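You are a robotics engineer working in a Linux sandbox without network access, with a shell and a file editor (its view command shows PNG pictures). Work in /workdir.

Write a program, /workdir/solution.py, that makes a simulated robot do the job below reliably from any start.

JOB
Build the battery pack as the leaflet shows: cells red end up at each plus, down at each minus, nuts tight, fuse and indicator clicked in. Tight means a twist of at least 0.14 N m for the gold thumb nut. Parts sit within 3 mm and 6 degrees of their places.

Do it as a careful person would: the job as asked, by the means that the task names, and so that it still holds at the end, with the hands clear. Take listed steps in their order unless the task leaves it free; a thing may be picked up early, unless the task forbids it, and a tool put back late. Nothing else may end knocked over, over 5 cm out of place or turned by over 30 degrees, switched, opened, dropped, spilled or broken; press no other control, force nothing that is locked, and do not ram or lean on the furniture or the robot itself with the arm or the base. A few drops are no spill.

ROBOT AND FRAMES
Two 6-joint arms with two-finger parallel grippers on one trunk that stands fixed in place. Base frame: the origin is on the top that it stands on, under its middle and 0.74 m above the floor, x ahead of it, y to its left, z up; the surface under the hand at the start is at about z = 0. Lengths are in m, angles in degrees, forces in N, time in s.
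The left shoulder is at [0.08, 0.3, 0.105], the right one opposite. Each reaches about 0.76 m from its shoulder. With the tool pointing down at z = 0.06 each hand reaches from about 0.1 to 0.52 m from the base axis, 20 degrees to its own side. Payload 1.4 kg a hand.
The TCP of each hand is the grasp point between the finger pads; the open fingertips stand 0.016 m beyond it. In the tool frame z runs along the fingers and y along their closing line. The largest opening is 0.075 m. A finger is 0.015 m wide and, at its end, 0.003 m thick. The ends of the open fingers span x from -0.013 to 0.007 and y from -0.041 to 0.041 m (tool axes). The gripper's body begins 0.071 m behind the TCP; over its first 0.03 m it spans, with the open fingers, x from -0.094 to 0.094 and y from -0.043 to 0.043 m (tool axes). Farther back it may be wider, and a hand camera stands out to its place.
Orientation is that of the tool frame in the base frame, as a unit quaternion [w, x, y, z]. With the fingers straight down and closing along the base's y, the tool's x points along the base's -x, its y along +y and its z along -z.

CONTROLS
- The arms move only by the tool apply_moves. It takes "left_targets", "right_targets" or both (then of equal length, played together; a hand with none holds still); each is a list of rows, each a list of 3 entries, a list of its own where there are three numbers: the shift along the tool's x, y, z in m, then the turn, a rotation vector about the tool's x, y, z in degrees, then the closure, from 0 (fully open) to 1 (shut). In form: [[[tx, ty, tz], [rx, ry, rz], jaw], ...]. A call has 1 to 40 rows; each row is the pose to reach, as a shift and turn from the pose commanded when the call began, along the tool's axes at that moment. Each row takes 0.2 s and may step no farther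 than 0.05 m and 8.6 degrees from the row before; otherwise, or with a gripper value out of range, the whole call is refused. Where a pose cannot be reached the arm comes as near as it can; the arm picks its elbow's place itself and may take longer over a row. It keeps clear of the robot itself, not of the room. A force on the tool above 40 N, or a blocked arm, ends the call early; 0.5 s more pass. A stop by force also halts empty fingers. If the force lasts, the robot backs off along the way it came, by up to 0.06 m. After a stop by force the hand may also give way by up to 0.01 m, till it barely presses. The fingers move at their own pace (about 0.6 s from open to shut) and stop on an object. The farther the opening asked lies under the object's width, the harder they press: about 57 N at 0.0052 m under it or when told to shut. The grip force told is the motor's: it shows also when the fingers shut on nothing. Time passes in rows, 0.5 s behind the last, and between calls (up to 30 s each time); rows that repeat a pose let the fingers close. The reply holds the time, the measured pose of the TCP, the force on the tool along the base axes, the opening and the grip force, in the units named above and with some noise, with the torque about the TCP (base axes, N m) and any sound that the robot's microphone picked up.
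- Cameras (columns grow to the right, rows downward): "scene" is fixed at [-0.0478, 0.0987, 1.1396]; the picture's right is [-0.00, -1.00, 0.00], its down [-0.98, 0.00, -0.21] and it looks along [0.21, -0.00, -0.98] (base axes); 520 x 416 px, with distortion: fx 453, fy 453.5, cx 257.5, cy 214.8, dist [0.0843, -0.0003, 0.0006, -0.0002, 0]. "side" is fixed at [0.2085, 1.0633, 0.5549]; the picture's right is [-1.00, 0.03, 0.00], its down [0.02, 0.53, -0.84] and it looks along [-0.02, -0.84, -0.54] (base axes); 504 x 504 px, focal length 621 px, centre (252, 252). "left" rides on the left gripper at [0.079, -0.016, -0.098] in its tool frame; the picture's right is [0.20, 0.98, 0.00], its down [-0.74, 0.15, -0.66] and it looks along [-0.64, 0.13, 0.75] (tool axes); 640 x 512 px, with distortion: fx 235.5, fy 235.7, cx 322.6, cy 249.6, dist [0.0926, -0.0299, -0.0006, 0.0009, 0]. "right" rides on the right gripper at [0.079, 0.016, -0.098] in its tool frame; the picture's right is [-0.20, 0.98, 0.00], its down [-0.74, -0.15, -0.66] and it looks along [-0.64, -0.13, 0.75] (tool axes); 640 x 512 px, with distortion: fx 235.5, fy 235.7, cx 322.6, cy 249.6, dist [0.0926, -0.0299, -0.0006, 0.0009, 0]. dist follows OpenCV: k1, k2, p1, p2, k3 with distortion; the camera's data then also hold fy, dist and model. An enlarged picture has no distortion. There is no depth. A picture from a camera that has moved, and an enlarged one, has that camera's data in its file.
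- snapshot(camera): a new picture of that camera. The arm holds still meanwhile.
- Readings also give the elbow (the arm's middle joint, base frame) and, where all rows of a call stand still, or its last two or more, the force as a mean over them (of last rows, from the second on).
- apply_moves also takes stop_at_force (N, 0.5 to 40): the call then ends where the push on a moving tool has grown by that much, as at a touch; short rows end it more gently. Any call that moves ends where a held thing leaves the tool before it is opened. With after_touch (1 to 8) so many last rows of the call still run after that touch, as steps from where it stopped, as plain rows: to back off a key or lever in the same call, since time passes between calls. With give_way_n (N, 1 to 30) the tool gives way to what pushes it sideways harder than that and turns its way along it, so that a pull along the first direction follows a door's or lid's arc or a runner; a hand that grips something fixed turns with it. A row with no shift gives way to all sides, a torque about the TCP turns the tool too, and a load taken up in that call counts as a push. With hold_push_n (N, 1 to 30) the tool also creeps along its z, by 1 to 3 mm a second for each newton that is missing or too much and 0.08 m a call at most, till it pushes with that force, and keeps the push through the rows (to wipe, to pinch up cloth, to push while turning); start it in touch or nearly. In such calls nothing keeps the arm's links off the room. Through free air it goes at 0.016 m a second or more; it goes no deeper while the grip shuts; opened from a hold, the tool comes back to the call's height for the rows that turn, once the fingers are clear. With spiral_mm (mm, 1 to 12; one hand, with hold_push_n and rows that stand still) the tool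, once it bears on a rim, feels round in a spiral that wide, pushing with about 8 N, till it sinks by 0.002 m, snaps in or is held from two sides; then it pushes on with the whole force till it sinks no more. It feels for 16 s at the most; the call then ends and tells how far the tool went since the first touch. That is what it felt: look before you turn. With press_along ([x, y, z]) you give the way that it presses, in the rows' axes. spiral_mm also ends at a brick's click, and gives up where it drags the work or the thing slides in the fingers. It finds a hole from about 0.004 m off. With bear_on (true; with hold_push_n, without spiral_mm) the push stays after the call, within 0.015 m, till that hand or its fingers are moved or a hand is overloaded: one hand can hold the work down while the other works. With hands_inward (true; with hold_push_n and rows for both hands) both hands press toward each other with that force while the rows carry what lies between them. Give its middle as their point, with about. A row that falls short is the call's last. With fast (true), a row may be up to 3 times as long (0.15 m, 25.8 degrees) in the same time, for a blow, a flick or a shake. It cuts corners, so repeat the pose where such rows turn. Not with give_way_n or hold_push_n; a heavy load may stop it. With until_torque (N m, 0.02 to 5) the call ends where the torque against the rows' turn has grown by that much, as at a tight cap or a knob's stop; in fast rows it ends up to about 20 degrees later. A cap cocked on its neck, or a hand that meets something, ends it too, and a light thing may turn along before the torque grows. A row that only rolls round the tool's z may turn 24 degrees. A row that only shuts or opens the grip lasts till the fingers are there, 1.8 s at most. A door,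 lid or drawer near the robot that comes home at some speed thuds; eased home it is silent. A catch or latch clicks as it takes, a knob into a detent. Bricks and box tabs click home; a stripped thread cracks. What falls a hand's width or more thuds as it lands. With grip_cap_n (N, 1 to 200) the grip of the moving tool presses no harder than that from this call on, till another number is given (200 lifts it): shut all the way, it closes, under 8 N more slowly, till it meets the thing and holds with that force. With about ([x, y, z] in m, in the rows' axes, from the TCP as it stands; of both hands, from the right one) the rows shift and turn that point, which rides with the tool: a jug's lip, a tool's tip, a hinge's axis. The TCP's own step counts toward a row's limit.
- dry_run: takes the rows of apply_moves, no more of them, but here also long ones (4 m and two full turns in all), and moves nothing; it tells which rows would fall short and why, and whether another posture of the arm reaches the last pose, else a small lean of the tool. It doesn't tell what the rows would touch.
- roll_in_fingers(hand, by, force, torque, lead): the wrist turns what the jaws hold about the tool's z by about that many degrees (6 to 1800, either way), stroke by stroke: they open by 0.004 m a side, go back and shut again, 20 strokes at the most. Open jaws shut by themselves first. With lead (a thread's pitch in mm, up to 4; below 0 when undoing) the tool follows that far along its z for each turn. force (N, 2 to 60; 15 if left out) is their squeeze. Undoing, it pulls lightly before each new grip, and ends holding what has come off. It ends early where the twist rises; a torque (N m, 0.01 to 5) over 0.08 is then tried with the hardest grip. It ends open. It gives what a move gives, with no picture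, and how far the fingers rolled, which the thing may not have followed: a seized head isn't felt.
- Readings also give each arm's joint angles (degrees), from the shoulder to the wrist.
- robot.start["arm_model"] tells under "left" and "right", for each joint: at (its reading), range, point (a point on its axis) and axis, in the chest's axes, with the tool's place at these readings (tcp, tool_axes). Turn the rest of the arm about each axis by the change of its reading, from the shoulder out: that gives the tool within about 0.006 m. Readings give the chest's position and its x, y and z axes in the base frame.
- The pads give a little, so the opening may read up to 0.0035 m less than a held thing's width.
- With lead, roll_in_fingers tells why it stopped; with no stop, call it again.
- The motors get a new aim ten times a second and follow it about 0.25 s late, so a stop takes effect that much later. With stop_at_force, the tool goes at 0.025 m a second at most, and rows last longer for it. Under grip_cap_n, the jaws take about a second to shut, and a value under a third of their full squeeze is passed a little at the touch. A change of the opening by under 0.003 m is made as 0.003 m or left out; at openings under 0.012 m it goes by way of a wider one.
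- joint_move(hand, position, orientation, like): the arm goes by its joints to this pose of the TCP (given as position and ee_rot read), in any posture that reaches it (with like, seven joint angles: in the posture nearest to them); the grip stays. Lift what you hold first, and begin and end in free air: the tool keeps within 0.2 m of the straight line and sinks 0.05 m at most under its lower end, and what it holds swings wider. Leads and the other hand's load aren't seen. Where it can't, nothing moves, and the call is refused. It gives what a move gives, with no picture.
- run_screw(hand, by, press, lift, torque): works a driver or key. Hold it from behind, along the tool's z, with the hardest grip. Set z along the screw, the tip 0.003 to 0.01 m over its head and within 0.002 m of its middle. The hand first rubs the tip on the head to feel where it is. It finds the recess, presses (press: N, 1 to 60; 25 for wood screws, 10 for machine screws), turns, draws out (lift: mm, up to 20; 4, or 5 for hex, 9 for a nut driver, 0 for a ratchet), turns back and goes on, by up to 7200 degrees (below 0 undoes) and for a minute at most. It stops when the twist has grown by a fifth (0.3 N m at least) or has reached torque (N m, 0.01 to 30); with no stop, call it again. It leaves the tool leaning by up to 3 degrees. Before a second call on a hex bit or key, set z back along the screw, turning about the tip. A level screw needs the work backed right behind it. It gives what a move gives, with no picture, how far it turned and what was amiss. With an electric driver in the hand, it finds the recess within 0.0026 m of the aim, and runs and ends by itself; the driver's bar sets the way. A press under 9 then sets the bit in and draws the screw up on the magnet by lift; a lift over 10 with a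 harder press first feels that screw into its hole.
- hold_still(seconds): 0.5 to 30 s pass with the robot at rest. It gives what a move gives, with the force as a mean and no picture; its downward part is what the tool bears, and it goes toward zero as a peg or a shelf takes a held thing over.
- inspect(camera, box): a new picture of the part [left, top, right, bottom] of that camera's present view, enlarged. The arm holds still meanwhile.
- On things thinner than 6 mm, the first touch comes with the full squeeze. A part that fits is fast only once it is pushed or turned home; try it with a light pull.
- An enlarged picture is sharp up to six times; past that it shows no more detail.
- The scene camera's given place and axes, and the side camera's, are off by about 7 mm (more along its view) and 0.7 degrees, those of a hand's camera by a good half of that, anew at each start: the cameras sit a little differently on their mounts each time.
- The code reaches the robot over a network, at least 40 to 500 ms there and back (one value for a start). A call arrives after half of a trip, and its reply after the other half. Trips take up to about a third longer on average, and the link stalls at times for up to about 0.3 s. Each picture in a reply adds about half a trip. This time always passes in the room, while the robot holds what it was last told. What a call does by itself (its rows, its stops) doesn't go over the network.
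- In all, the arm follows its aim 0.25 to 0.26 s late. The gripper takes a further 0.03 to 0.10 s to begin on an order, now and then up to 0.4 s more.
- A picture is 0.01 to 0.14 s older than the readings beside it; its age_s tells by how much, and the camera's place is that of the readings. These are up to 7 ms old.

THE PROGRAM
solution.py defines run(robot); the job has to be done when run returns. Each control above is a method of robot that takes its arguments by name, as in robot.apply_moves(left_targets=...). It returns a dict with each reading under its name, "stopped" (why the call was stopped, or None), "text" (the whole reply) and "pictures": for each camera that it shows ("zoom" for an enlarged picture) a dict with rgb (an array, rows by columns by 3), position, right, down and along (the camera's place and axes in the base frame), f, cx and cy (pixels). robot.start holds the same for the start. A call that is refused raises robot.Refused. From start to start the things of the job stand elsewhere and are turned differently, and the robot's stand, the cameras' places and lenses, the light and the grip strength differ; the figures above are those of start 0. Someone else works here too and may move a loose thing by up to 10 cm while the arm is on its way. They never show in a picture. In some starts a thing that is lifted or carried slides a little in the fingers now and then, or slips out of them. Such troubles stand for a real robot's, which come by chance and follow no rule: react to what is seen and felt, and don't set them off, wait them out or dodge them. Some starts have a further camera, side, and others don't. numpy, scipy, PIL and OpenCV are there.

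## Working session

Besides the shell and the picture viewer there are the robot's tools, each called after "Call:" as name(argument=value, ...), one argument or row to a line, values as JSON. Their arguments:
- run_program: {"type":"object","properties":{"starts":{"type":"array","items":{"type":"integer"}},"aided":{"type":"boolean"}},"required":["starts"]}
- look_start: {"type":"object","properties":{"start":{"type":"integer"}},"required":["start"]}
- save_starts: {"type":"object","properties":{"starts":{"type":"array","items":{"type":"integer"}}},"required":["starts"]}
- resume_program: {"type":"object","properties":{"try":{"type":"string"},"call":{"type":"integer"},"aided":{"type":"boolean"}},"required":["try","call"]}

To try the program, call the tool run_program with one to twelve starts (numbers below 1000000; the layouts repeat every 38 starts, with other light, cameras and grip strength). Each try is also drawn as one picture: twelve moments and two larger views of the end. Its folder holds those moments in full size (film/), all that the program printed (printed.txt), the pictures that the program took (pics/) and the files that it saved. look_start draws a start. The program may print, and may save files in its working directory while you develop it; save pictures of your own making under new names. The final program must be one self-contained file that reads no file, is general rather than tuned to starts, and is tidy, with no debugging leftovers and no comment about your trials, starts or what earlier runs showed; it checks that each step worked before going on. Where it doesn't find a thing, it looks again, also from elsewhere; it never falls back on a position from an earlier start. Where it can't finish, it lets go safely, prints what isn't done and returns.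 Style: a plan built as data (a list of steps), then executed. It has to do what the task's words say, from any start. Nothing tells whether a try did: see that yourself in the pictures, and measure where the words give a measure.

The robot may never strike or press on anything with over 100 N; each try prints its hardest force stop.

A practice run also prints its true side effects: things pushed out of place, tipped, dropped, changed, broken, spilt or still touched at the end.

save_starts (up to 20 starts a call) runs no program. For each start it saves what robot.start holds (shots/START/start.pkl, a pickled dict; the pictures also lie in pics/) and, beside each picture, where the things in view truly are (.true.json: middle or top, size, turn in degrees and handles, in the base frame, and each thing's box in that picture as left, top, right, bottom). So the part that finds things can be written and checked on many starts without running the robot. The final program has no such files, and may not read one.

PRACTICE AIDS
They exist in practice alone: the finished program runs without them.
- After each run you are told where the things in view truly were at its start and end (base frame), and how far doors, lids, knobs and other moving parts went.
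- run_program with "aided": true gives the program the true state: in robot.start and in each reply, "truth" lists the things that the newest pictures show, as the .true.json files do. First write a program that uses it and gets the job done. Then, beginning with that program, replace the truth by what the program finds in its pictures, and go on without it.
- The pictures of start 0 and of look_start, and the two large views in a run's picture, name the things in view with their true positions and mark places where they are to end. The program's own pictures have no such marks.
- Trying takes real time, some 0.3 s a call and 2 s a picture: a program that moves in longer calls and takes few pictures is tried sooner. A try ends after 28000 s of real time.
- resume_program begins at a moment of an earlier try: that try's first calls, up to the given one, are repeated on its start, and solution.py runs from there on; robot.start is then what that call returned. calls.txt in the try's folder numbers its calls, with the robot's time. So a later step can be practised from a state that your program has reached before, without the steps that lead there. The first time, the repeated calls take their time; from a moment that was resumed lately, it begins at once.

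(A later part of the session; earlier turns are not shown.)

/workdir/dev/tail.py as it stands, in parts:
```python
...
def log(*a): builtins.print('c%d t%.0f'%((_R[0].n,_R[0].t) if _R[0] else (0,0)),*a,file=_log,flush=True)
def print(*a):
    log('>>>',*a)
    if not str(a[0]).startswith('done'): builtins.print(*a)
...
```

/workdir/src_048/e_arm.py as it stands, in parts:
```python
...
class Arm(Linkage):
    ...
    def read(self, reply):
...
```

View /workdir/view/m.png

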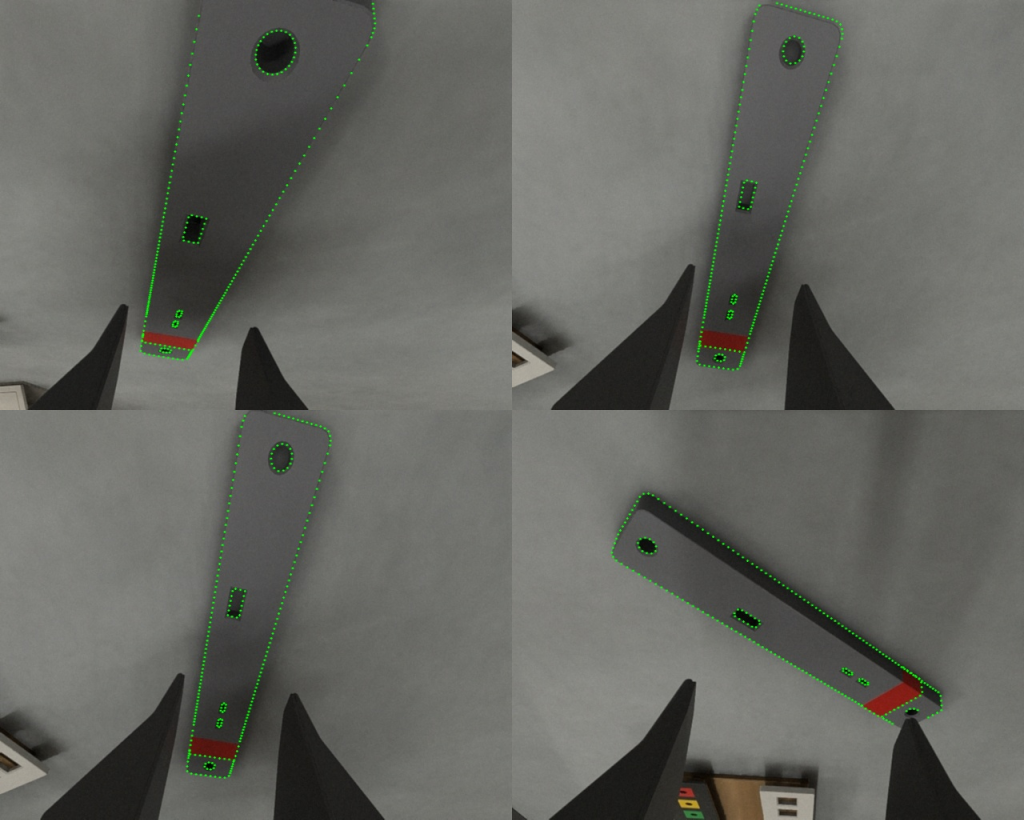

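```bash
cd /workdir; sed -n 150,378p src/b_sight.py; cat src/g_eyes.py
```

```text
        self.half = self.corners.max(0) - self.middle
        self.radius = float(np.linalg.norm(self.half))

    def distance(self, points, far):
        d = np.full(len(points), far)
        near = (np.abs(points - self.middle) < self.half + far).all(1)
        if near.any():
            d[near] = np.min([solid.distance(points[near], far) for solid in self.solids], 0)
        return d


def ring(x, y, z, r, n=24, phase=0.0):
    a = np.radians(phase) + np.arange(n) * 2 * math.pi / n
    return np.c_[x + r * np.cos(a), y + r * np.sin(a), np.full(n, float(z))]


def oblong(x, y, z, length, width, round_by=0.0):
    signs = ((1, 1), (-1, 1), (-1, -1), (1, -1))
    steps = (0, 30, 60, 90) if round_by else (0,)
    return np.array([[x + i * (length / 2 - round_by) + round_by * math.cos(math.radians(90 * k + a)),
                      y + j * (width / 2 - round_by) + round_by * math.sin(math.radians(90 * k + a)), z]
                     for k, (i, j) in enumerate(signs) for a in steps])


def block(x, y, z0, z1, length, width, cue, round_by=0.0, bevel=0.0):
    layers = [(z0 + bevel, 0), (z1 - bevel, 0)] + ([(z0, bevel), (z1, bevel)] if bevel else [])
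    return Solid(np.vstack([oblong(x, y, z, length - 2 * b, width - 2 * b, max(round_by - b, 0))
                            for z, b in layers]), cue)


def turned(x, y, profile, cue, n=24, phase=0.0):
    return Solid(np.vstack([ring(x, y, z, r, n, phase) for z, r in profile]), cue)


def along_outline(loop, uv, spacing):
    """Points at even spacing in the picture round a closed loop, and the loop's direction there."""
    step = np.roll(loop, -1, 0) - loop
    length = np.linalg.norm(np.roll(uv, -1, 0) - uv, axis=1)
    ends = np.cumsum(length)
    count = int(min(max(ends[-1] / spacing, 8), 400))
    s = (np.arange(count) + 0.5) * ends[-1] / count
    k = np.minimum(np.searchsorted(ends, s), len(loop) - 1)
    part = 1 - (ends[k] - s) / np.maximum(length[k], 1e-9)
    return loop[k] + step[k] * part[:, None], step[k]


def seen_through(eye, points, loop):
    """Which rays from the eye through the points pass inside a convex loop."""
    sides = np.cross(loop - eye, np.roll(loop, -1, 0) - eye)
    side = (points - eye) @ sides.T
    return (side > 0).all(1) | (side < 0).all(1)


def outlines(view, shape, T, others=(), spacing=5.0):
    """The shape's visible outline points at the pose T (camera frame).

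    Gives the points (shape's frame), the outward normals in the picture and the cues."""
    eye = inv(T)[:3, 3]
    found = []

    def add(loop, cue, own=None, through=None, depth=None):
        uv = view.pixels(carry(T, loop))
        p, d = along_outline(loop, uv, spacing)
        if through is not None:
            keep = seen_through(eye, p, through)
            p, d = p[keep], d[keep]
        area = np.sum(uv[:, 0] * np.roll(uv[:, 1], -1) - uv[:, 1] * np.roll(uv[:, 0], -1))
        near = np.ones(len(p)) if depth is None else (depth[0] - eye) @ depth[1] / ((p - eye) @ depth[1])
        found.append((p, d * np.sign(area), [cue] * len(p), np.full(len(p), -1 if own is None else own), near))

    for k, solid in enumerate(shape.solids):
        local = carry(T, solid.corners)
        if solid.cue != "none" and local[:, 2].min() > 0.01:
            flat_uv = (local[:, :2] / local[:, 2:]).astype(np.float32)
            add(solid.corners[cv2.convexHull(flat_uv * 1000, returnPoints=False)[:, 0]], solid.cue, own=k)
    for mark in shape.marks:
        if unit(eye - mark.outline[0]) @ mark.normal > 0.15 and carry(T, mark.outline)[:, 2].min() > 0.01:
            if mark.window is None:
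                add(mark.outline, mark.cue)
            else:
                add(mark.outline, mark.cue, through=mark.window, depth=(mark.window[0], mark.normal))
                add(mark.window, mark.cue, through=mark.outline)
    if not found:
        return np.zeros((0, 3)), np.zeros((0, 2)), np.array([], str)
    p, d, cue, own, near = (np.concatenate([f[i] for f in found]) for i in range(5))
    local = carry(T, p)
    keep = view.within(view.pixels(local), 3)
    reach = np.linalg.norm(p - eye, axis=1)
    for k, solid in enumerate(shape.solids):
        hit, first = solid.crossing(eye, p)
        hidden = hit & (first < near - np.where(own < 0, 0.003, 0.0003) / reach)
        keep &= (own == k) | ~(hidden | (hit & (own >= 0) & (cue == solid.cue)))
    for other, where, grow in others:
        back = inv(where)
        there = carry(back, local)
        for solid in other.solids:
            hit, first = solid.crossing(back[:3, 3], there, grow)
            keep &= ~(hit & (first < near + grow / reach))
    p, d, cue, local = p[keep], d[keep], cue[keep], local[keep]
    ahead = local + d @ T[:3, :3].T * (1e-4 / np.linalg.norm(d, axis=1, keepdims=True))
    t = view.pixels(ahead) - view.pixels(local)
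    t /= np.maximum(np.linalg.norm(t, axis=1, keepdims=True), 1e-9)
    return p, np.c_[t[:, 1], -t[:, 0]], cue


def cue_match(inner, outer, cue):
    """How well the log colours on both sides of outline points (first axis) suit their cues."""
    kinds = np.array([CUES[c] for c in cue], np.float32)
    full = kinds[:, 3:]
    gold, orange = ((np.asarray(cue) == name)[:, None] for name in ("gold", "orange"))

    def value(log):
        tint = np.einsum("nkc,nc->nk", log, kinds[:, :3])
        shine = gold + orange * np.clip(5 * tint - 0.75, 0, 1)
        return np.clip(tint + shine * 10 * np.maximum(log[..., 0] - GLARE, 0), -full, full)

    match, plain = value(inner) - value(outer), ~kinds.any(1)
    match[plain] = np.linalg.norm((inner - outer)[plain], axis=2) * 1.5
    return match / 0.5


def sample(image, uv):
    uv = uv.astype(np.float32)
    return cv2.remap(image, uv[..., 0], uv[..., 1], cv2.INTER_LINEAR, borderMode=cv2.BORDER_REPLICATE)


def edges_along(view, uv, normal, cue, reach):
    """The strengths and exact places of the right kind of edges, pixel by pixel along each normal."""
    colour = sample(view.smooth, uv[:, None] + normal[:, None] * np.arange(-reach - 4, reach + 5)[None, :, None])
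    slope = np.linalg.norm(colour[:, 4:-2] - colour[:, 2:-4], axis=2)
    log = np.log(colour + 12)
    left, mid, right = slope[:, :-2], slope[:, 1:-1], slope[:, 2:]
    peak = (mid >= left) & (mid > right)
    strength = np.clip(cue_match(log[:, 2:-6], log[:, 6:-2], cue), 0, 1) * mid / (mid + 8) * peak
    return strength, np.arange(-reach, reach + 1) + 0.5 * (right - left) / np.maximum(2 * mid - left - right, 1e-6) * peak


def picture_slopes(view, T, p):
    """The pixels of a shape's points, and how they move as the shape is nudged."""
    local = carry(T, p)
    uv = view.pixels(local)
    by_shift = np.stack([view.pixels(local + 1e-5 * e) - uv for e in T[:3, :3].T], 2) / 1e-5
    return uv, np.concatenate([by_shift, np.cross(p[:, None], by_shift)], 2)


class Fit:
    """A shape's pose in a camera's frame, what the picture tells of it, and how well it matched."""

    def __init__(self, T, information=np.zeros((6, 6)), pull=np.zeros(6), score=0.0, count=0):
        self.T, self.information, self.pull, self.score, self.count = T, information, pull, score, count


class Fitter:
    """Lays a shape's outlines on a picture's edges, from a guess with the covariance spread."""

    def __init__(self, view, shape, guess, spread, others=()):
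        self.view, self.shape, self.guess, self.spread, self.others = view, shape, guess, spread, others
        self.prior = np.linalg.inv(spread)
        self.rng = np.random.default_rng(0)

    def scatter(self, T, scale, count):
        """Random nudges of the pose T, how well each suits the picture, and how each moves the outline's pixels."""
        view = self.view
        p, normal, cue = outlines(view, self.shape, T, self.others, spacing=6)
        if len(p) < 8:
            return np.zeros((1, 6)), np.zeros(1), np.zeros((1, 1, 2))
        thin = slice(None, None, 1 + len(p) // 160)
        p, normal, cue = p[thin], normal[thin], cue[thin]
        uv, slopes = picture_slopes(view, T, p)
        trials = self.rng.standard_normal((count, 6)) @ np.linalg.cholesky(self.spread).T * scale
        trials[0] = 0
        at = np.swapaxes(slopes @ trials.T, 1, 2)
        depth = float(np.clip(rms(at) / 3, 2.0, math.sqrt(max(np.linalg.eigvalsh(np.cov(uv.T))[0], 16)) / 2))
        shrink = depth / 2
        small = cv2.resize(view.smooth, None, fx=1 / shrink, fy=1 / shrink, interpolation=cv2.INTER_AREA)
        log = np.log(small + 12)
        inner, outer = (sample(log, (at + (uv + side * depth * normal)[:, None] + 0.5) / shrink - 0.5)
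                        for side in (-1, 1))
        total = trials + offset(self.guess, T)
        return trials, np.tanh(cue_match(inner, outer, cue)).mean(0) - 0.003 * ((total @ self.prior) * total).sum(1), at

    def search(self, T, scale, count, keep=1):
        """The best of many random poses round T, and how many pixels they were spread over."""
        trials, merit, at = self.scatter(T, scale, count)
        best, loose = [], rms(at)
        for k in np.argsort(-merit)[:60]:
            if len(best) < keep and merit[k] > 0.7 * merit.max() and all(rms(at[:, k] - at[:, j]) > 0.6 * loose for j in best):
                best.append(k)
        return [nudge(T, trials[k]) for k in best or [0]], loose

    def polish(self, T, widths):
        prior = block_diag(self.prior, EDGE_SWELL ** -2)
        swell = 0.0
        for width in widths:
            p, normal, cue = outlines(self.view, self.shape, T, self.others)
            if len(p) < 10:
                return Fit(self.guess)
            uv, slopes = picture_slopes(self.view, T, p)
            J = np.c_[np.einsum("ni,nij->nj", normal, slopes), np.ones(len(p))]
            strength, place = edges_along(self.view, uv, normal, cue, int(3 * width) + 1)
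            step, rows, behind = np.r_[np.zeros(6), swell], np.arange(len(p)), np.r_[offset(self.guess, T), 0]
            for _ in range(4):
                like = strength * np.exp(-0.5 * ((place - (J @ step)[:, None]) / width) ** 2)
                best = like.argmax(1)
                weight = like[rows, best]
                information = (J.T * weight) @ J * EDGE_TRUST
                pull = (J.T * weight) @ place[rows, best] * EDGE_TRUST
                step = np.linalg.solve(information + prior, pull - prior @ behind)
            T, swell = nudge(T, step[:6]), step[6]
        share = information[:6, 6] / (information[6, 6] + prior[6, 6])
        return Fit(T, information[:6, :6] - np.outer(share, information[:6, 6]), (pull - information @ step)[:6],
                   float(np.minimum(weight / 0.5, 1).mean()), len(p))

    def fit(self):
        starts, loose = self.search(self.guess, 1.3, 1500, keep=3)
        fits = []
        for T in starts if loose > 2.5 else [self.guess]:
            scale, left = 1.3, loose
            while left > 6:
                scale, left = scale * 0.45, left * 0.45
                T = self.search(T, scale, 500)[0][0]
            fits.append(self.polish(T, np.geomspace(np.clip(loose / 2, 3, 14), 1.2, 3 if loose < 6 else 7)))
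            if fits[-1].score > 0.9:
                break
        return max(fits, key=lambda fit: fit.score)


def fit_shape(view, shape, guess, spread, others=()):
    return Fitter(view, shape, guess, spread, others).fit()
import itertools

from f_bench import *

# ------------------------------------------------------------------ looking

FINEST = 5000.0
GOOD_FIT, SURE_FIT, FINE_FIT = 0.6, 0.7, 0.8
ABOVE_FINGERS = 240
LARGE = 0.05
BOX_CORNERS = np.array(list(itertools.product((-0.5, 0.5), repeat=3)))


def corners_of(things):
    return np.vstack([carry(thing.pose, thing.shape.corners) for thing in things])


def joined(thing, riders):
    """The shape of a thing together with the parts that are fitted to it."""
    return Shape(thing.shape.solids + [Solid(carry(inv(thing.pose) @ rider.pose, solid.corners) / MM, solid.cue)
                                       for rider in riders for solid in rider.shape.solids], thing.shape.marks)


def tempered(fit, shape):
    """A fit with the trust taken out that small errors of the shape and the lens don't allow."""
    ray = carry(fit.T, shape.middle)
    ray_own = fit.T[:3, :3].T @ unit(ray)
    floor = spread_of(0.1, 0.06 + 0.006 / shape.radius)
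    floor[:3, :3] += np.outer(ray_own, ray_own) * (np.linalg.norm(ray) * 0.00008 / shape.radius) ** 2
    A = adjoint(pose(shape.middle))
    keep = np.linalg.inv(np.eye(6) + fit.information @ A @ floor @ A.T)
    information = keep @ fit.information
    return Fit(fit.T, (information + information.T) / 2, keep @ fit.pull, fit.score, fit.count)


class Eyes:
    """Takes pictures and tells the belief what they show."""

    def __init__(self, bench):
        self.bench, self.robot, self.belief = bench, bench.robot, bench.belief
        self.cameras = {arm.side: arm.camera for arm in bench.arms}
        self.lenses = {name: View(picture) for name, picture in self.robot.start["pictures"].items()}
        for name, view in self.lenses.items():
            if name not in self.cameras:
                self.cameras[name] = Body(self.belief, view.told, spread_of((7, 7, 12), 0.7))

    def picture(self, name, box=None):
        if box is None:
            view = View(self.robot.snapshot(camera=name)["pictures"][name])
        else:
            view = View(self.robot.inspect(camera=name, box=box)["pictures"]["zoom"])
        for arm in self.bench.arms:
            if arm.side == name:
                arm.moved_to(arm.chain.solve(view.told @ inv(CAMERA_MOUNTS[name])))
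        view.name, view.pose = name, self.cameras[name].pose
        return view

    def panorama(self, name, tiles=3):
        """All that a camera sees, pieced together from enlarged pictures."""
        size = self.lenses[name].size
        span = size / tiles + 6
        corners = np.array(list(itertools.product(np.linspace(0, 1, tiles), repeat=2))) * (size - 1 - span)
        views = [self.picture(name, [int(v) for v in np.r_[corner, corner + span]]) for corner in corners]
        f = views[len(views) // 2].f[0]
        low = np.min([-view.c / view.f * f for view in views], 0)
        high = np.max([(view.size - view.c) / view.f * f for view in views], 0)
        width, height = (high - low).astype(int)
        total, weight = np.zeros((height, width, 3), np.float32), np.zeros((height, width, 1), np.float32)
        for view in views:
            warp = np.c_[np.diag(f / view.f), -view.c * f / view.f - low]
            share = cv2.distanceTransform(np.pad(np.ones(view.size[::-1] - 2, np.uint8), 1), cv2.DIST_C, 3)
            share = cv2.warpAffine(share, warp, (width, height))[..., None]
            total += cv2.warpAffine(view.rgb, warp, (width, height), borderMode=cv2.BORDER_REPLICATE) * share
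            weight += share
        x, y, z, position = views[-1].told[:3].T
        whole = View({"rgb": np.where(weight > 0, total / np.maximum(weight, 1e-6), 128).astype(np.uint8), "position": position,
                      "right": x, "down": y, "along": z, "f": f, "cx": -low[0], "cy": -low[1]})
        whole.name, whole.pose = name, self.cameras[name].pose
        return whole

    def close_up(self, name, points, margin=0.008):
        """A picture of the part of a camera's view that holds the points."""
        lens = self.lenses[name]
        local = carry(inv(self.cameras[name].pose), points)
        uv = np.clip(lens.pixels(local), 0, lens.size - 1)
        per_metre = lens.f[0] / max(np.median(local[:, 2]), 0.05)
        share = ((np.ptp(uv, axis=0) + 2 * margin * per_metre) / lens.size).max()
        size = lens.size * max(share, per_metre / FINEST, 1 / 6)
        if share > 0.9:
            return self.picture(name)
        corner = np.clip((uv.min(0) + uv.max(0) - size) / 2, 0, lens.size - 1 - size)
        return self.picture(name, [int(v) for v in np.r_[corner, corner + size]])

    def arm_hiders(self, arms, seer=None):
        found = []
        for arm in arms:
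            hand = hand_shape(arm.side, arm.opening)
            if arm.side == seer:
                found.append((Shape(hand.solids[:8]), arm.pose, 0.0015))
            else:
                found += [(hand, arm.pose, 0.0015), (arm.limbs(), pose(), 0.0)]
        return found

    def hiders(self, things, arms, seer=None):
        """What may stand between a camera and things: shapes with their poses and margins."""
        return [(other.shape, other.pose, 0.0012) for other in self.bench.things
                if other not in things and gap(other.pose, things[0].pose)[0] < 0.3] + self.arm_hiders(arms, seer)

    def hiders_for(self, name, things):
        back = inv(self.cameras[name].pose)
        return [(shape, back @ T, grow) for shape, T, grow in self.hiders(things, self.bench.arms, name)]

    def relation(self, view, thing):
        return self.cameras[view.name].frame().inverse() @ thing.frame()

    def fit(self, view, thing, doubt, riders=()):
        frame, shape = self.relation(view, thing), joined(thing, riders)
        return tempered(fit_shape(view, shape, frame.T, self.belief.spread(frame) + doubt,
                                  self.hiders_for(view.name, [thing, *riders])), shape)

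    def learn(self, view, thing, fit):
        self.belief.learn(lambda: self.relation(view, thing), fit)
        view.pose = self.cameras[view.name].pose

    def measure(self, view, thing, doubts):
        """Find a thing in a picture; if it isn't where it was, allow in turn for the doubts about it."""
        best = None
        for k, doubt in enumerate(doubts):
            fit = self.fit(view, thing, doubt)
            if best is None or fit.score > best[0].score + 0.04:
                best = (fit, k)
            if fit.score > FINE_FIT:
                break
        fit, k = best
        if fit.score >= GOOD_FIT and fit.count >= 25:
            for doubt in doubts if fit.score > FINE_FIT else doubts[:k + 1]:
                if self.belief.surprise(self.relation(view, thing), fit) > 4.5:
                    thing.loosen(doubt)
            self.learn(view, thing, fit)
        return fit

    def follow_pack(self, view, little, more):
        """If the pack as a whole has gone by more than a little, learn roughly where to."""
        base, *riders = self.bench.pack()
        near = self.fit(view, base, little, riders)
        if near.score < FINE_FIT:
            far = self.fit(view, base, more, riders)
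            if far.count >= 100 and far.score > max(near.score + 0.1, SURE_FIT):
                base.loosen(more)
                self.learn(view, base, Fit(far.T, far.information / 20, far.pull / 20))

    def check_fingers(self, arm):
        """Find where a hand's camera sits, from the fingers in its picture; True if they were seen well."""
        hand = hand_shape(arm.side, arm.opening)
        view = self.close_up(arm.side, carry(arm.pose, [[0, -0.055, -0.012], [0, 0.055, -0.012], [0, 0, 0.02]]))
        tips = Shape(hand.solids[:4] + [block(-20, 0, -70, -36, 90, 140, "none")])

        def relation():
            return arm.camera.frame().inverse() @ arm.frame()

        fit = fit_shape(view, tips, relation().T, self.belief.spread(relation()))
        if fit.score > SURE_FIT:
            self.belief.learn(relation, tempered(fit, Shape(hand.solids[:2])))
        return fit.score > SURE_FIT

    def vantage(self, arm, things, unlike=()):
        """Readings from which an arm's camera sees things well, and from another side than the places unlike."""
        bench, lens, other = self.bench, self.lenses[arm.side], self.bench.other(arm)
        points = corners_of(things)
        middle = (points.min(0) + points.max(0)) / 2
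        q = bench.rng.uniform([-100, -45, 50, 0, 45, -110], [100, 55, 140, 84, 135, 110], (40000, 6))
        tools = arm.posture(q)[1]
        cameras = tools @ arm.camera.T
        local = spread_over(inv(cameras), middle + np.ptp(points, axis=0) * BOX_CORNERS)
        uv = lens.pixels(local.reshape(-1, 3)).reshape(len(q), -1, 2)
        rays = cameras[:, :3, 3] - middle
        far = np.linalg.norm(rays, axis=1)
        merit = np.log(np.minimum(far, 0.2) / np.maximum(far, 0.2)) - np.abs(q - arm.q).max(1) / 400 - np.abs(rays[:, 2] / far - 0.65)
        for place in unlike:
            merit += np.log(np.minimum(np.linalg.norm(np.cross(rays, unit(place - middle)), axis=1) / far, 0.9))
        useful = ((local[..., 2].min(1) > 0.06) & lens.within(uv, 25).all(1) & (uv[..., 1].max(1) < ABOVE_FINGERS)
                  & (tools[:, 2, 3] > 0.11) & (arm.chain.room(q) > 4))
        order = np.flatnonzero(useful)[np.argsort(-merit[useful])][:240]
        order = order[bench.own_room(arm, q[order], arm.opening) > 0.022] if len(order) else order
        best = (-np.inf, None)
        for k in order[:40]:
            if merit[k] < best[0]:
                break
            shares = []
            for thing in things:
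                T = inv(cameras[k]) @ thing.pose
                hiders = [(shape, inv(cameras[k]) @ where, grow) for shape, where, grow in self.hiders([thing], [other])]
                seen, whole = (len(outlines(lens, thing.shape, T, before, 1.0)[0]) for before in (hiders, ()))
                shares.append(seen / max(whole, 1))
            best = max(best, (merit[k] + 1.5 * np.log(min(shares) + 1e-3), k), key=lambda option: option[0])
        if best[1] is None:
            raise Trouble(f"the {arm.side} hand's camera has no view of the {things[0].kind.name}")
        return q[best[1]]
```

```bash
cd /workdir; sed -n 1,40p src/b_sight.py; sed -n 1,125p src/c_parts.py
```

```text
import copy
import math

import cv2
import numpy as np
from scipy.linalg import block_diag
from scipy.spatial import ConvexHull

from a_geom import *

# ------------------------------------------------------------------- sight

# What rises from outside an outline to inside it: weights for log red, green and blue, and its full value.
CUES = {"red": (1.3, -1.3, 0, 1.3), "teal": (-1.4, 1.4, 0, 1.1), "yellow": (0.6, 0.6, -1.2, 1.5),
        "gold": (0.2, 2.2, -2.4, 1.6), "orange": (1.1, 0, -1.1, 0.9), "blue": (-1.1, 0, 1.1, 0.9),
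        "hole": (-0.6, -0.6, 1.2, 1.5), "dark": (-0.9, -0.9, -0.9, 99), "bright": (0.9, 0.9, 0.9, 99),
        "any": (0, 0, 0, 0), "none": (0, 0, 0, 0)}
GLARE = math.log(218 + 12)
EDGE_TRUST = 0.3
EDGE_SWELL = 0.6


class View:
    """A picture with its camera."""

    def __init__(self, picture):
        self.rgb = picture["rgb"]
        axes = np.array([picture["right"], picture["down"], picture["along"]], float).T
        u, _, vt = np.linalg.svd(axes)
        self.told = pose(picture["position"], u @ vt)
        self.pose = self.told
        self.f = np.array([picture["f"], picture.get("fy", picture["f"])], float)
        self.c = np.array([picture["cx"], picture["cy"]], float)
        self.dist = np.array(picture.get("dist", np.zeros(5)), float)
        self.size = np.array(self.rgb.shape[1::-1])
        self.smooth = cv2.GaussianBlur(self.rgb.astype(np.float32), (0, 0), 0.8)

    def pixels(self, points):
        """Pixels of points given in the camera's frame."""
        x = points[:, :2] / np.maximum(points[:, 2:], 1e-3)
import itertools
from functools import lru_cache

from b_sight import *

# ------------------------------------------------------ the parts (mm)

POCKETS = [-57.5, -34.5, -11.5, 11.5, 34.5, 57.5]
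STUDS = [-82.0, 82.0]
PLATE_TOP, POCKET_RIM, POST_TOP, STUD_TOP = 8.0, 22.0, 48.0, 92.0
CELL_LENGTH, BRIDGE_HEIGHT = 65.0, 10.0
FUSE_X, FUSE_PINS, INDICATOR_X, INDICATOR_PLUG = -36.0, 7.0, 30.0, 6.0
FULL_OPENING = 0.075


def at(x, y, z, R=np.eye(3)):
    return pose(np.array([x, y, z]) * MM, R)


def plus_sign(x, y, z, length, width):
    a, b = length / 2, width / 2
    return [[x + i, y + j, z] for i, j in ((a, b), (b, b), (b, a), (-b, a), (-b, b), (-a, b),
                                           (-a, -b), (-b, -b), (-b, -a), (b, -a), (b, -b), (a, -b))]


class Grip:
    """A way to hold a part: the tool's pose in the part's frame, and the width between the pads.

    A rough grip isn't square to the part, and serves only to move it to another spot."""

    def __init__(self, T, width, depth, cost=0.0, rough=False):
        self.T, self.width, self.depth, self.cost, self.rough = T, width, depth, cost, rough


def pinch(point, yaw, tilt, width, cost=0.0, depth=8.0):
    """The grip at a point of a part, with the fingertips so deep beyond it."""
    return Grip(at(*point, rot(Z, yaw) @ rot(Y, tilt) @ DOWN) @ at(0, 0, depth - 16), width * MM, depth * MM, cost)


class Kind:
    """A sort of thing: its shape, the turns that leave it the same, how it can be held and lie, and be taken if on edge."""

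    def __init__(self, name, shape, same_after=360, grips=(), lying=((X, 0),), edge_grips=()):
        self.name, self.shape, self.grips, self.edge_grips = name, shape, list(grips), list(edge_grips)
        self.round = same_after < 90
        self.twins = spin(Z, np.arange(0, 360, same_after))
        self.skin = np.vstack([solid.skin(0.006) for solid in shape.solids]) if grips else None
        self.rests = []
        for axis, deg in lying:
            R = rot(axis, deg)
            self.rests.append(pose(-np.r_[(R @ shape.middle)[:2], (shape.corners @ R[2]).min()], R))


def base_kind():
    solids = [block(0, 0, 2.1, PLATE_TOP - 0.1, 196, 68, "dark", 5, 0.7),
              block(0, 0, PLATE_TOP, POCKET_RIM, 139.8, 27.7, "any"),
              block(-88, -22, PLATE_TOP, 17.8, 15.7, 15.7, "red", 1.5, 0.5)]
    for x in STUDS:
        solids += [turned(x, 0, [(PLATE_TOP, 6), (POST_TOP, 6)], "gold", 6),
                   turned(x, 0, [(POST_TOP, 3), (STUD_TOP - 2, 3), (STUD_TOP, 1.9)], "any", 16)]
    mouths = [ring(x, 0, POCKET_RIM, 10.6) for x in POCKETS]
    marks = [Mark(mouth, "dark") for mouth in mouths]
    marks += [Mark(ring(x, 0, PLATE_TOP + 0.1, 5), "bright", mouth) for x, mouth in zip(POCKETS, mouths)]
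    marks += [Mark(plus_sign(x, -24, PLATE_TOP, 12.4, 3.15), "red") for x in POCKETS[::2]]
    marks += [Mark(oblong(x, -24, PLATE_TOP, 12.4, 3.2), "bright") for x in POCKETS[1::2]]
    return Kind("base", Shape(solids, marks + [Mark(ring(-88, -22, 17.9, 3.5), "bright")]))


def cell_kind():
    shape = Shape([turned(0, 0, [(0, 8.2), (0.8, 9), (52, 9)], "teal", 32),
                   turned(0, 0, [(52, 9.03), (64.2, 9.03), (CELL_LENGTH, 8.2)], "red", 32)],
                  [Mark(ring(0, 0, CELL_LENGTH, 3.95), "any")])
    grips = [pinch((0, 0, z), 0, axial + tilt, 18, abs(tilt) / 30)
             for z, axial in ((57.5, 0), (7.5, 180)) for tilt in (0, 15, -15, 30, -30, 45, -45)]
    grips += [pinch((0, 0, 32.5), 0, tilt, 18, 0.5 + abs(abs(tilt) - 90) / 60)
              for tilt in (90, -90, 60, -60, 120, -120)]
    return Kind("cell", shape, 15, grips, [(X, 0), (X, 180), (X, 90)])


def bar_grips(yaws):
    return [pinch((x, 0, 5.5), yaw, tilt, 30, abs(x) / 50 + abs(90 - abs(90 - abs(tilt))) / 30,
                  4.0 - 2.5 * abs(math.sin(math.radians(tilt))))
            for x in (0, -25, 25, -45, 45, -72, 72) for yaw in yaws for tilt in (0, 15, -15, 30, -30, 45, -45, 60, 180, 150, -150)]


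def edge_grips(sides, thickness):
    for side, x, yaw, tilt in itertools.product(sides, (0, -45, 45, -72, 72), (0, 180), (0, 30, -30, 45, -45, 60)):
        grip = pinch((x, 0, 7), yaw, tilt, thickness, abs(x) / 50 + abs(tilt) / 30, 7 - abs(tilt) / 15)
        grip.T = at(0, 0, thickness / 2, rot(X, side)) @ grip.T
        yield grip


def spacer_kind():
    holes = [(x, 9.85) for x in POCKETS] + [(x, 3.9) for x in STUDS]
    marks = [Mark(ring(x, 0, 0, r), "hole", ring(x, 0, 7.3, r)) for x, r in holes]
    return Kind("spacer", Shape([block(0, 0, 0, 8, 184, 30, "yellow", 4.2, 0.5)], marks), 180, bar_grips([0]),
                [(X, 0), (X, 90)], edge_grips([90], 8))


def bridge_kind():
    top = BRIDGE_HEIGHT
    solids = [block(0, 0, 0, top, 184, 30, "any", 4, 0.4), block(-64, 0, 0, top + 0.1, 15.7, 30.1, "red")]
    marks = [Mark(ring(x, 0, top - 0.8, 3.6), "dark") for x in STUDS]
    marks += [Mark(oblong(FUSE_X + dx, 0, top - 0.8, 6.4, 2.1), "dark") for dx in (-6, 6)]
    marks += [Mark(oblong(INDICATOR_X, 5, top - 0.8, 12.4, 5.3), "dark")]
    return Kind("bridge", Shape(solids, marks), 360, bar_grips([0, 180]),
                [(X, 0), (X, 180), (X, 90), (X, -90)], edge_grips([90, -90], top))


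def nut_kind():
    shape = Shape([turned(0, 0, [(4.5, 10.26), (13, 10.26)], "gold"), turned(0, 0, [(0, 6.5), (4.5, 6.5)], "gold")],
                  [Mark(ring(0, 0, 13, 4.0), "any")] + [Mark(ring(0, 0, 0, r)[::-1], "any") for r in (6.3, 3.3)])
    grips = [pinch((0, 0, 8.5), 0, axial + tilt, 20.8, abs(tilt) / 15, 5 - abs(tilt) / 15)
             for axial in (0, 180) for tilt in (0, 10, -10, 20, -20, 30, -30, 45, -45)]
    grips += [pinch((0, 0, 8.5), 0, tilt, 20.8, 4, 2) for tilt in (65, -65, 90, -90, 115, -115)]
    return Kind("nut", shape, 15, grips, [(X, 0), (X, 180), (X, 90), (X, 50)])


def fuse_kind():
    solids = [block(0, 0, FUSE_PINS, 21.5, 23.8, 8.4, "orange"), block(0, 0, 21.5, 24, 25.6, 9.5, "orange")]
    solids += [Solid(np.vstack([oblong(x, 0, FUSE_PINS, 5, 1.8), oblong(x, 0, 0.8, 5, 1.8), oblong(x, 0, 0, 3.4, 0.9)]),
                     "any") for x in (-6, 6)]
    grips = [pinch((-1, 0, 20), 0, tilt, 9.2, abs(tilt) / 30, 4.2) for tilt in (0, 10, -10, 20, -20, 30, -30)]
    grips += [pinch((0, 0, 15 if abs(tilt) < 75 else 13), 90, tilt, 24.5, 1 + min(abs(tilt + 20), abs(abs(tilt) - 90)) / 45,
                    6 if abs(tilt) < 30 else 0)
```

```bash
cd /workdir; cat > /tmp/sc.py <<'E'
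import re,glob,sys,collections
import numpy as np
for kind in ['bri','spa','cel','nut','fus','ind','bas']:
    rows=[]
    for f in sorted(glob.glob('runs/04[1-9]_*/log.txt')+glob.glob('runs/05*_*/log.txt')):
        s=[float(a) for a,c in re.findall(r'look \w '+kind+r' (\d\.\d\d)/(\d+)',open(f).read()) if int(c)>=25]
        if s: rows+= [(x,f) for x in s]
    a=np.array([x for x,_ in rows])
    print(kind,len(a),np.histogram(a,[0,.2,.3,.4,.5,.55,.6,.65,.7,.8,1.01])[0])
    print('   ',collections.Counter(f.split('/')[1] for x,f in rows if .4<=x<.65).most_common(8))
E
python3 /tmp/sc.py
```

```text
bri 282 [  0   0   0   0   0   5   2   1  10 264]
    [('051_start3', 6), ('041_start3', 1)]
spa 108 [  0   0   0   0   0   0   0   0   1 107]
    []
cel 1054 [  0   0   0   3   4  10  10  11  53 963]
    [('048_start47', 14), ('041_start19', 3), ('041_start24', 2), ('048_start50', 2), ('041_start25', 1), ('041_start3', 1), ('041_start30', 1), ('041_start31', 1)]
nut 213 [  1   0   0   0   0   2   1   1  29 179]
    [('048_start43', 2), ('041_start31', 1)]
fus 422 [  5   1   1   0   1   3   4   6  37 364]
    [('041_start19', 2), ('041_start25', 1), ('041_start30', 1), ('042_start19', 1), ('048_start58', 1), ('050_start50', 1), ('051_start16', 1)]
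ind 218 [  0   0   0   0   0   2   1   5   4 206]
    [('041_start25', 1), ('048_start47', 1), ('051_start58', 1)]
bas 1290 [   0    0    2    4    3    9   19   27  129 1097]
    [('048_start58', 10), ('048_start43', 7), ('047_start19', 6), ('041_start25', 5), ('041_start30', 4), ('045_start19', 3)]
```

```bash
cd /workdir; grep -n "GOOD_FIT\|MISSING\|\.lose(" src/*.py; grep -n -A22 "def take_in" src/i_find.py; grep -n -B1 -A14 "def lose" src/f_bench.py; grep -n -A32 "^class Thing" src/*.py | cut -d- -f3-
```

```text
src/g_eyes.py:8:GOOD_FIT, SURE_FIT, FINE_FIT = 0.6, 0.7, 0.8
src/g_eyes.py:135:        if fit.score >= GOOD_FIT and fit.count >= 25:
src/i_find.py:207:                    enough = GOOD_FIT if kind in (SPACER, TRAY, LEAFLET) else SURE_FIT
src/j_work.py:6:SEEN, HIDDEN, MISSING = "seen", "hidden", "missing"
src/j_work.py:43:            found.append(HIDDEN if fit.count < 25 else SEEN if fit.score >= GOOD_FIT else MISSING)
src/j_work.py:82:            if found == HIDDEN or found == MISSING and held:
src/j_work.py:84:            if found == MISSING:
src/j_work.py:93:            self.bench.lose(thing)
src/j_work.py:131:            self.bench.lose(thing)
src/k_seat.py:52:        if wide and large[0] == MISSING and SEEN not in large:
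src/k_seat.py:53:            self.bench.lose(pack[0])
src/k_seat.py:120:            if not self.clicked and self.look(self.seer) == MISSING:
src/k_seat.py:216:        if found == MISSING:
src/k_seat.py:217:            self.bench.lose(self.thing)
src/k_seat.py:276:            self.bench.lose(self.nut.parent)
src/k_seat.py:279:        if self.look(0.01)[-1] == found[-1] == MISSING:
src/k_seat.py:280:            self.bench.lose(self.nut)
src/l_job.py:87:                    self.bench.lose(thing)
src/l_job.py:101:                    if self.hands.look(arm, [mark])[0] == MISSING and mark.kind is BASE:
src/l_job.py:102:                        bench.lose(mark)
src/l_job.py:114:                bench.lose(thing)
src/l_job.py:136:            bench.lose(thing)
src/l_job.py:227:                self.bench.lose(arm.held)
182:    def take_in(self, kind, view, fit):
183-        """Add a thing that was found; a part that has nothing else to rest on rests on the table."""
184-        T = view.pose @ fit.T
185-        corners = carry(T, kind.shape.corners)
186-        alone = nearest(corners[None], np.zeros(1), [(other.shape, other.pose) for other in self.bench.things])[0] > 0.006
187-        on_table = self.disturbed and bool(kind.grips) and corners[:, 2].min() < (0.006 if alone else 0)
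188-        T = raised(T, -corners[:, 2].min() * on_table)
189-        thing = self.bench.add(kind, T, lying_spread(kind, T, 40, 20, self.disturbed, on_table))
190-        self.eyes.learn(view, thing, tempered(fit, kind.shape))
191-        thing.examined = not self.disturbed and kind not in (FUSE, INDICATOR)
192-        return thing
193-
194-    def search(self, views):
195-        """Look in the views for all that is still wanting; gives what was found."""
196-        new = []
197-        for kind, count, clues in INVENTORY:
198-            for clue in clues:
199-                if not self.wanting(kind, count):
200-                    break
201-                for view in views:
202-                    view.pose = self.eyes.cameras[view.name].pose
203-                found = [sighting for view in views for sighting in self.sightings(view, kind, clue, self.wanting(kind, count))]
204-                found.sort(key=lambda sighting: -sighting.merit)
94-
95:    def lose(self, thing):
96-        """Forget where a thing is; what is fitted to the base goes with it."""
97-        for arm in self.arms:
98-            if arm.held is thing:
99-                arm.held = None
100-        thing.step, thing.examined = None, False
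101-        self.lost[thing] = self.pack()[1:] if thing.kind is BASE else []
102-        self.things = [other for other in self.things if other is not thing and other not in self.lost[thing]]
103-
104-    def pack(self):
105-        return self.all_of(BASE) + [thing for thing in self.things if thing.step]
106-
107-    def all_of(self, kind):
108-        return [thing for thing in self.things if thing.kind is kind]
109-
src/d_belief.py:95:class Thing(Body):
    """A thing on the bench; step is the step of the plan by which it was fitted, bound_for the one whose seat it was last over."""

    def __init__(self, belief, kind, T, spread, parent=None):
        super().__init__(belief, T, spread, parent)
        self.kind, self.shape = kind, kind.shape
        self.step, self.bound_for, self.examined = None, None, False


class Linkage:
    """Where an arm's tool truly is, for what its motors read."""

    MOUNT, ZERO, SAG, PLAY, TIP, SLACK = (slice(k, k + 6) for k in range(0, 36, 6))
    SLACK_SPREAD = spread_of(0.35, 0.1)
    PLAY_WIDTH = 0.16

    def __init__(self, belief, chain):
        self.belief, self.chain = belief, chain
        self.faults = np.zeros(36)
        self.faults[self.SAG] = [0, 0.02, 0.02, 0.4, 0.4, 0.2]
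        self.faults[self.PLAY][0] = 0.15
        joints = np.r_[2, 1.5, 2, 2.5, 2, 2, 0, 0.06, 0.08, 0.4, 0.4, 0.4, 0.08, 0.04, 0.04, 0.06, 0.08, 0.1]
        self.place = belief.join(self, block_diag(spread_of((12, 12, 8), 1.0), np.diag(joints ** 2),
                                                  spread_of(2.0, 0.4), self.SLACK_SPREAD))
        self.q, self.lag = None, np.zeros(6)

    def correct(self, step):
        self.faults += step

    def moved_to(self, q):
        """Follow a new reading: the gears' play trails the motion, and what no fault explains changes with it."""
        if self.q is not None:
            self.lag = np.clip(self.lag + (q - self.q) / self.PLAY_WIDTH, -1, 1)
```

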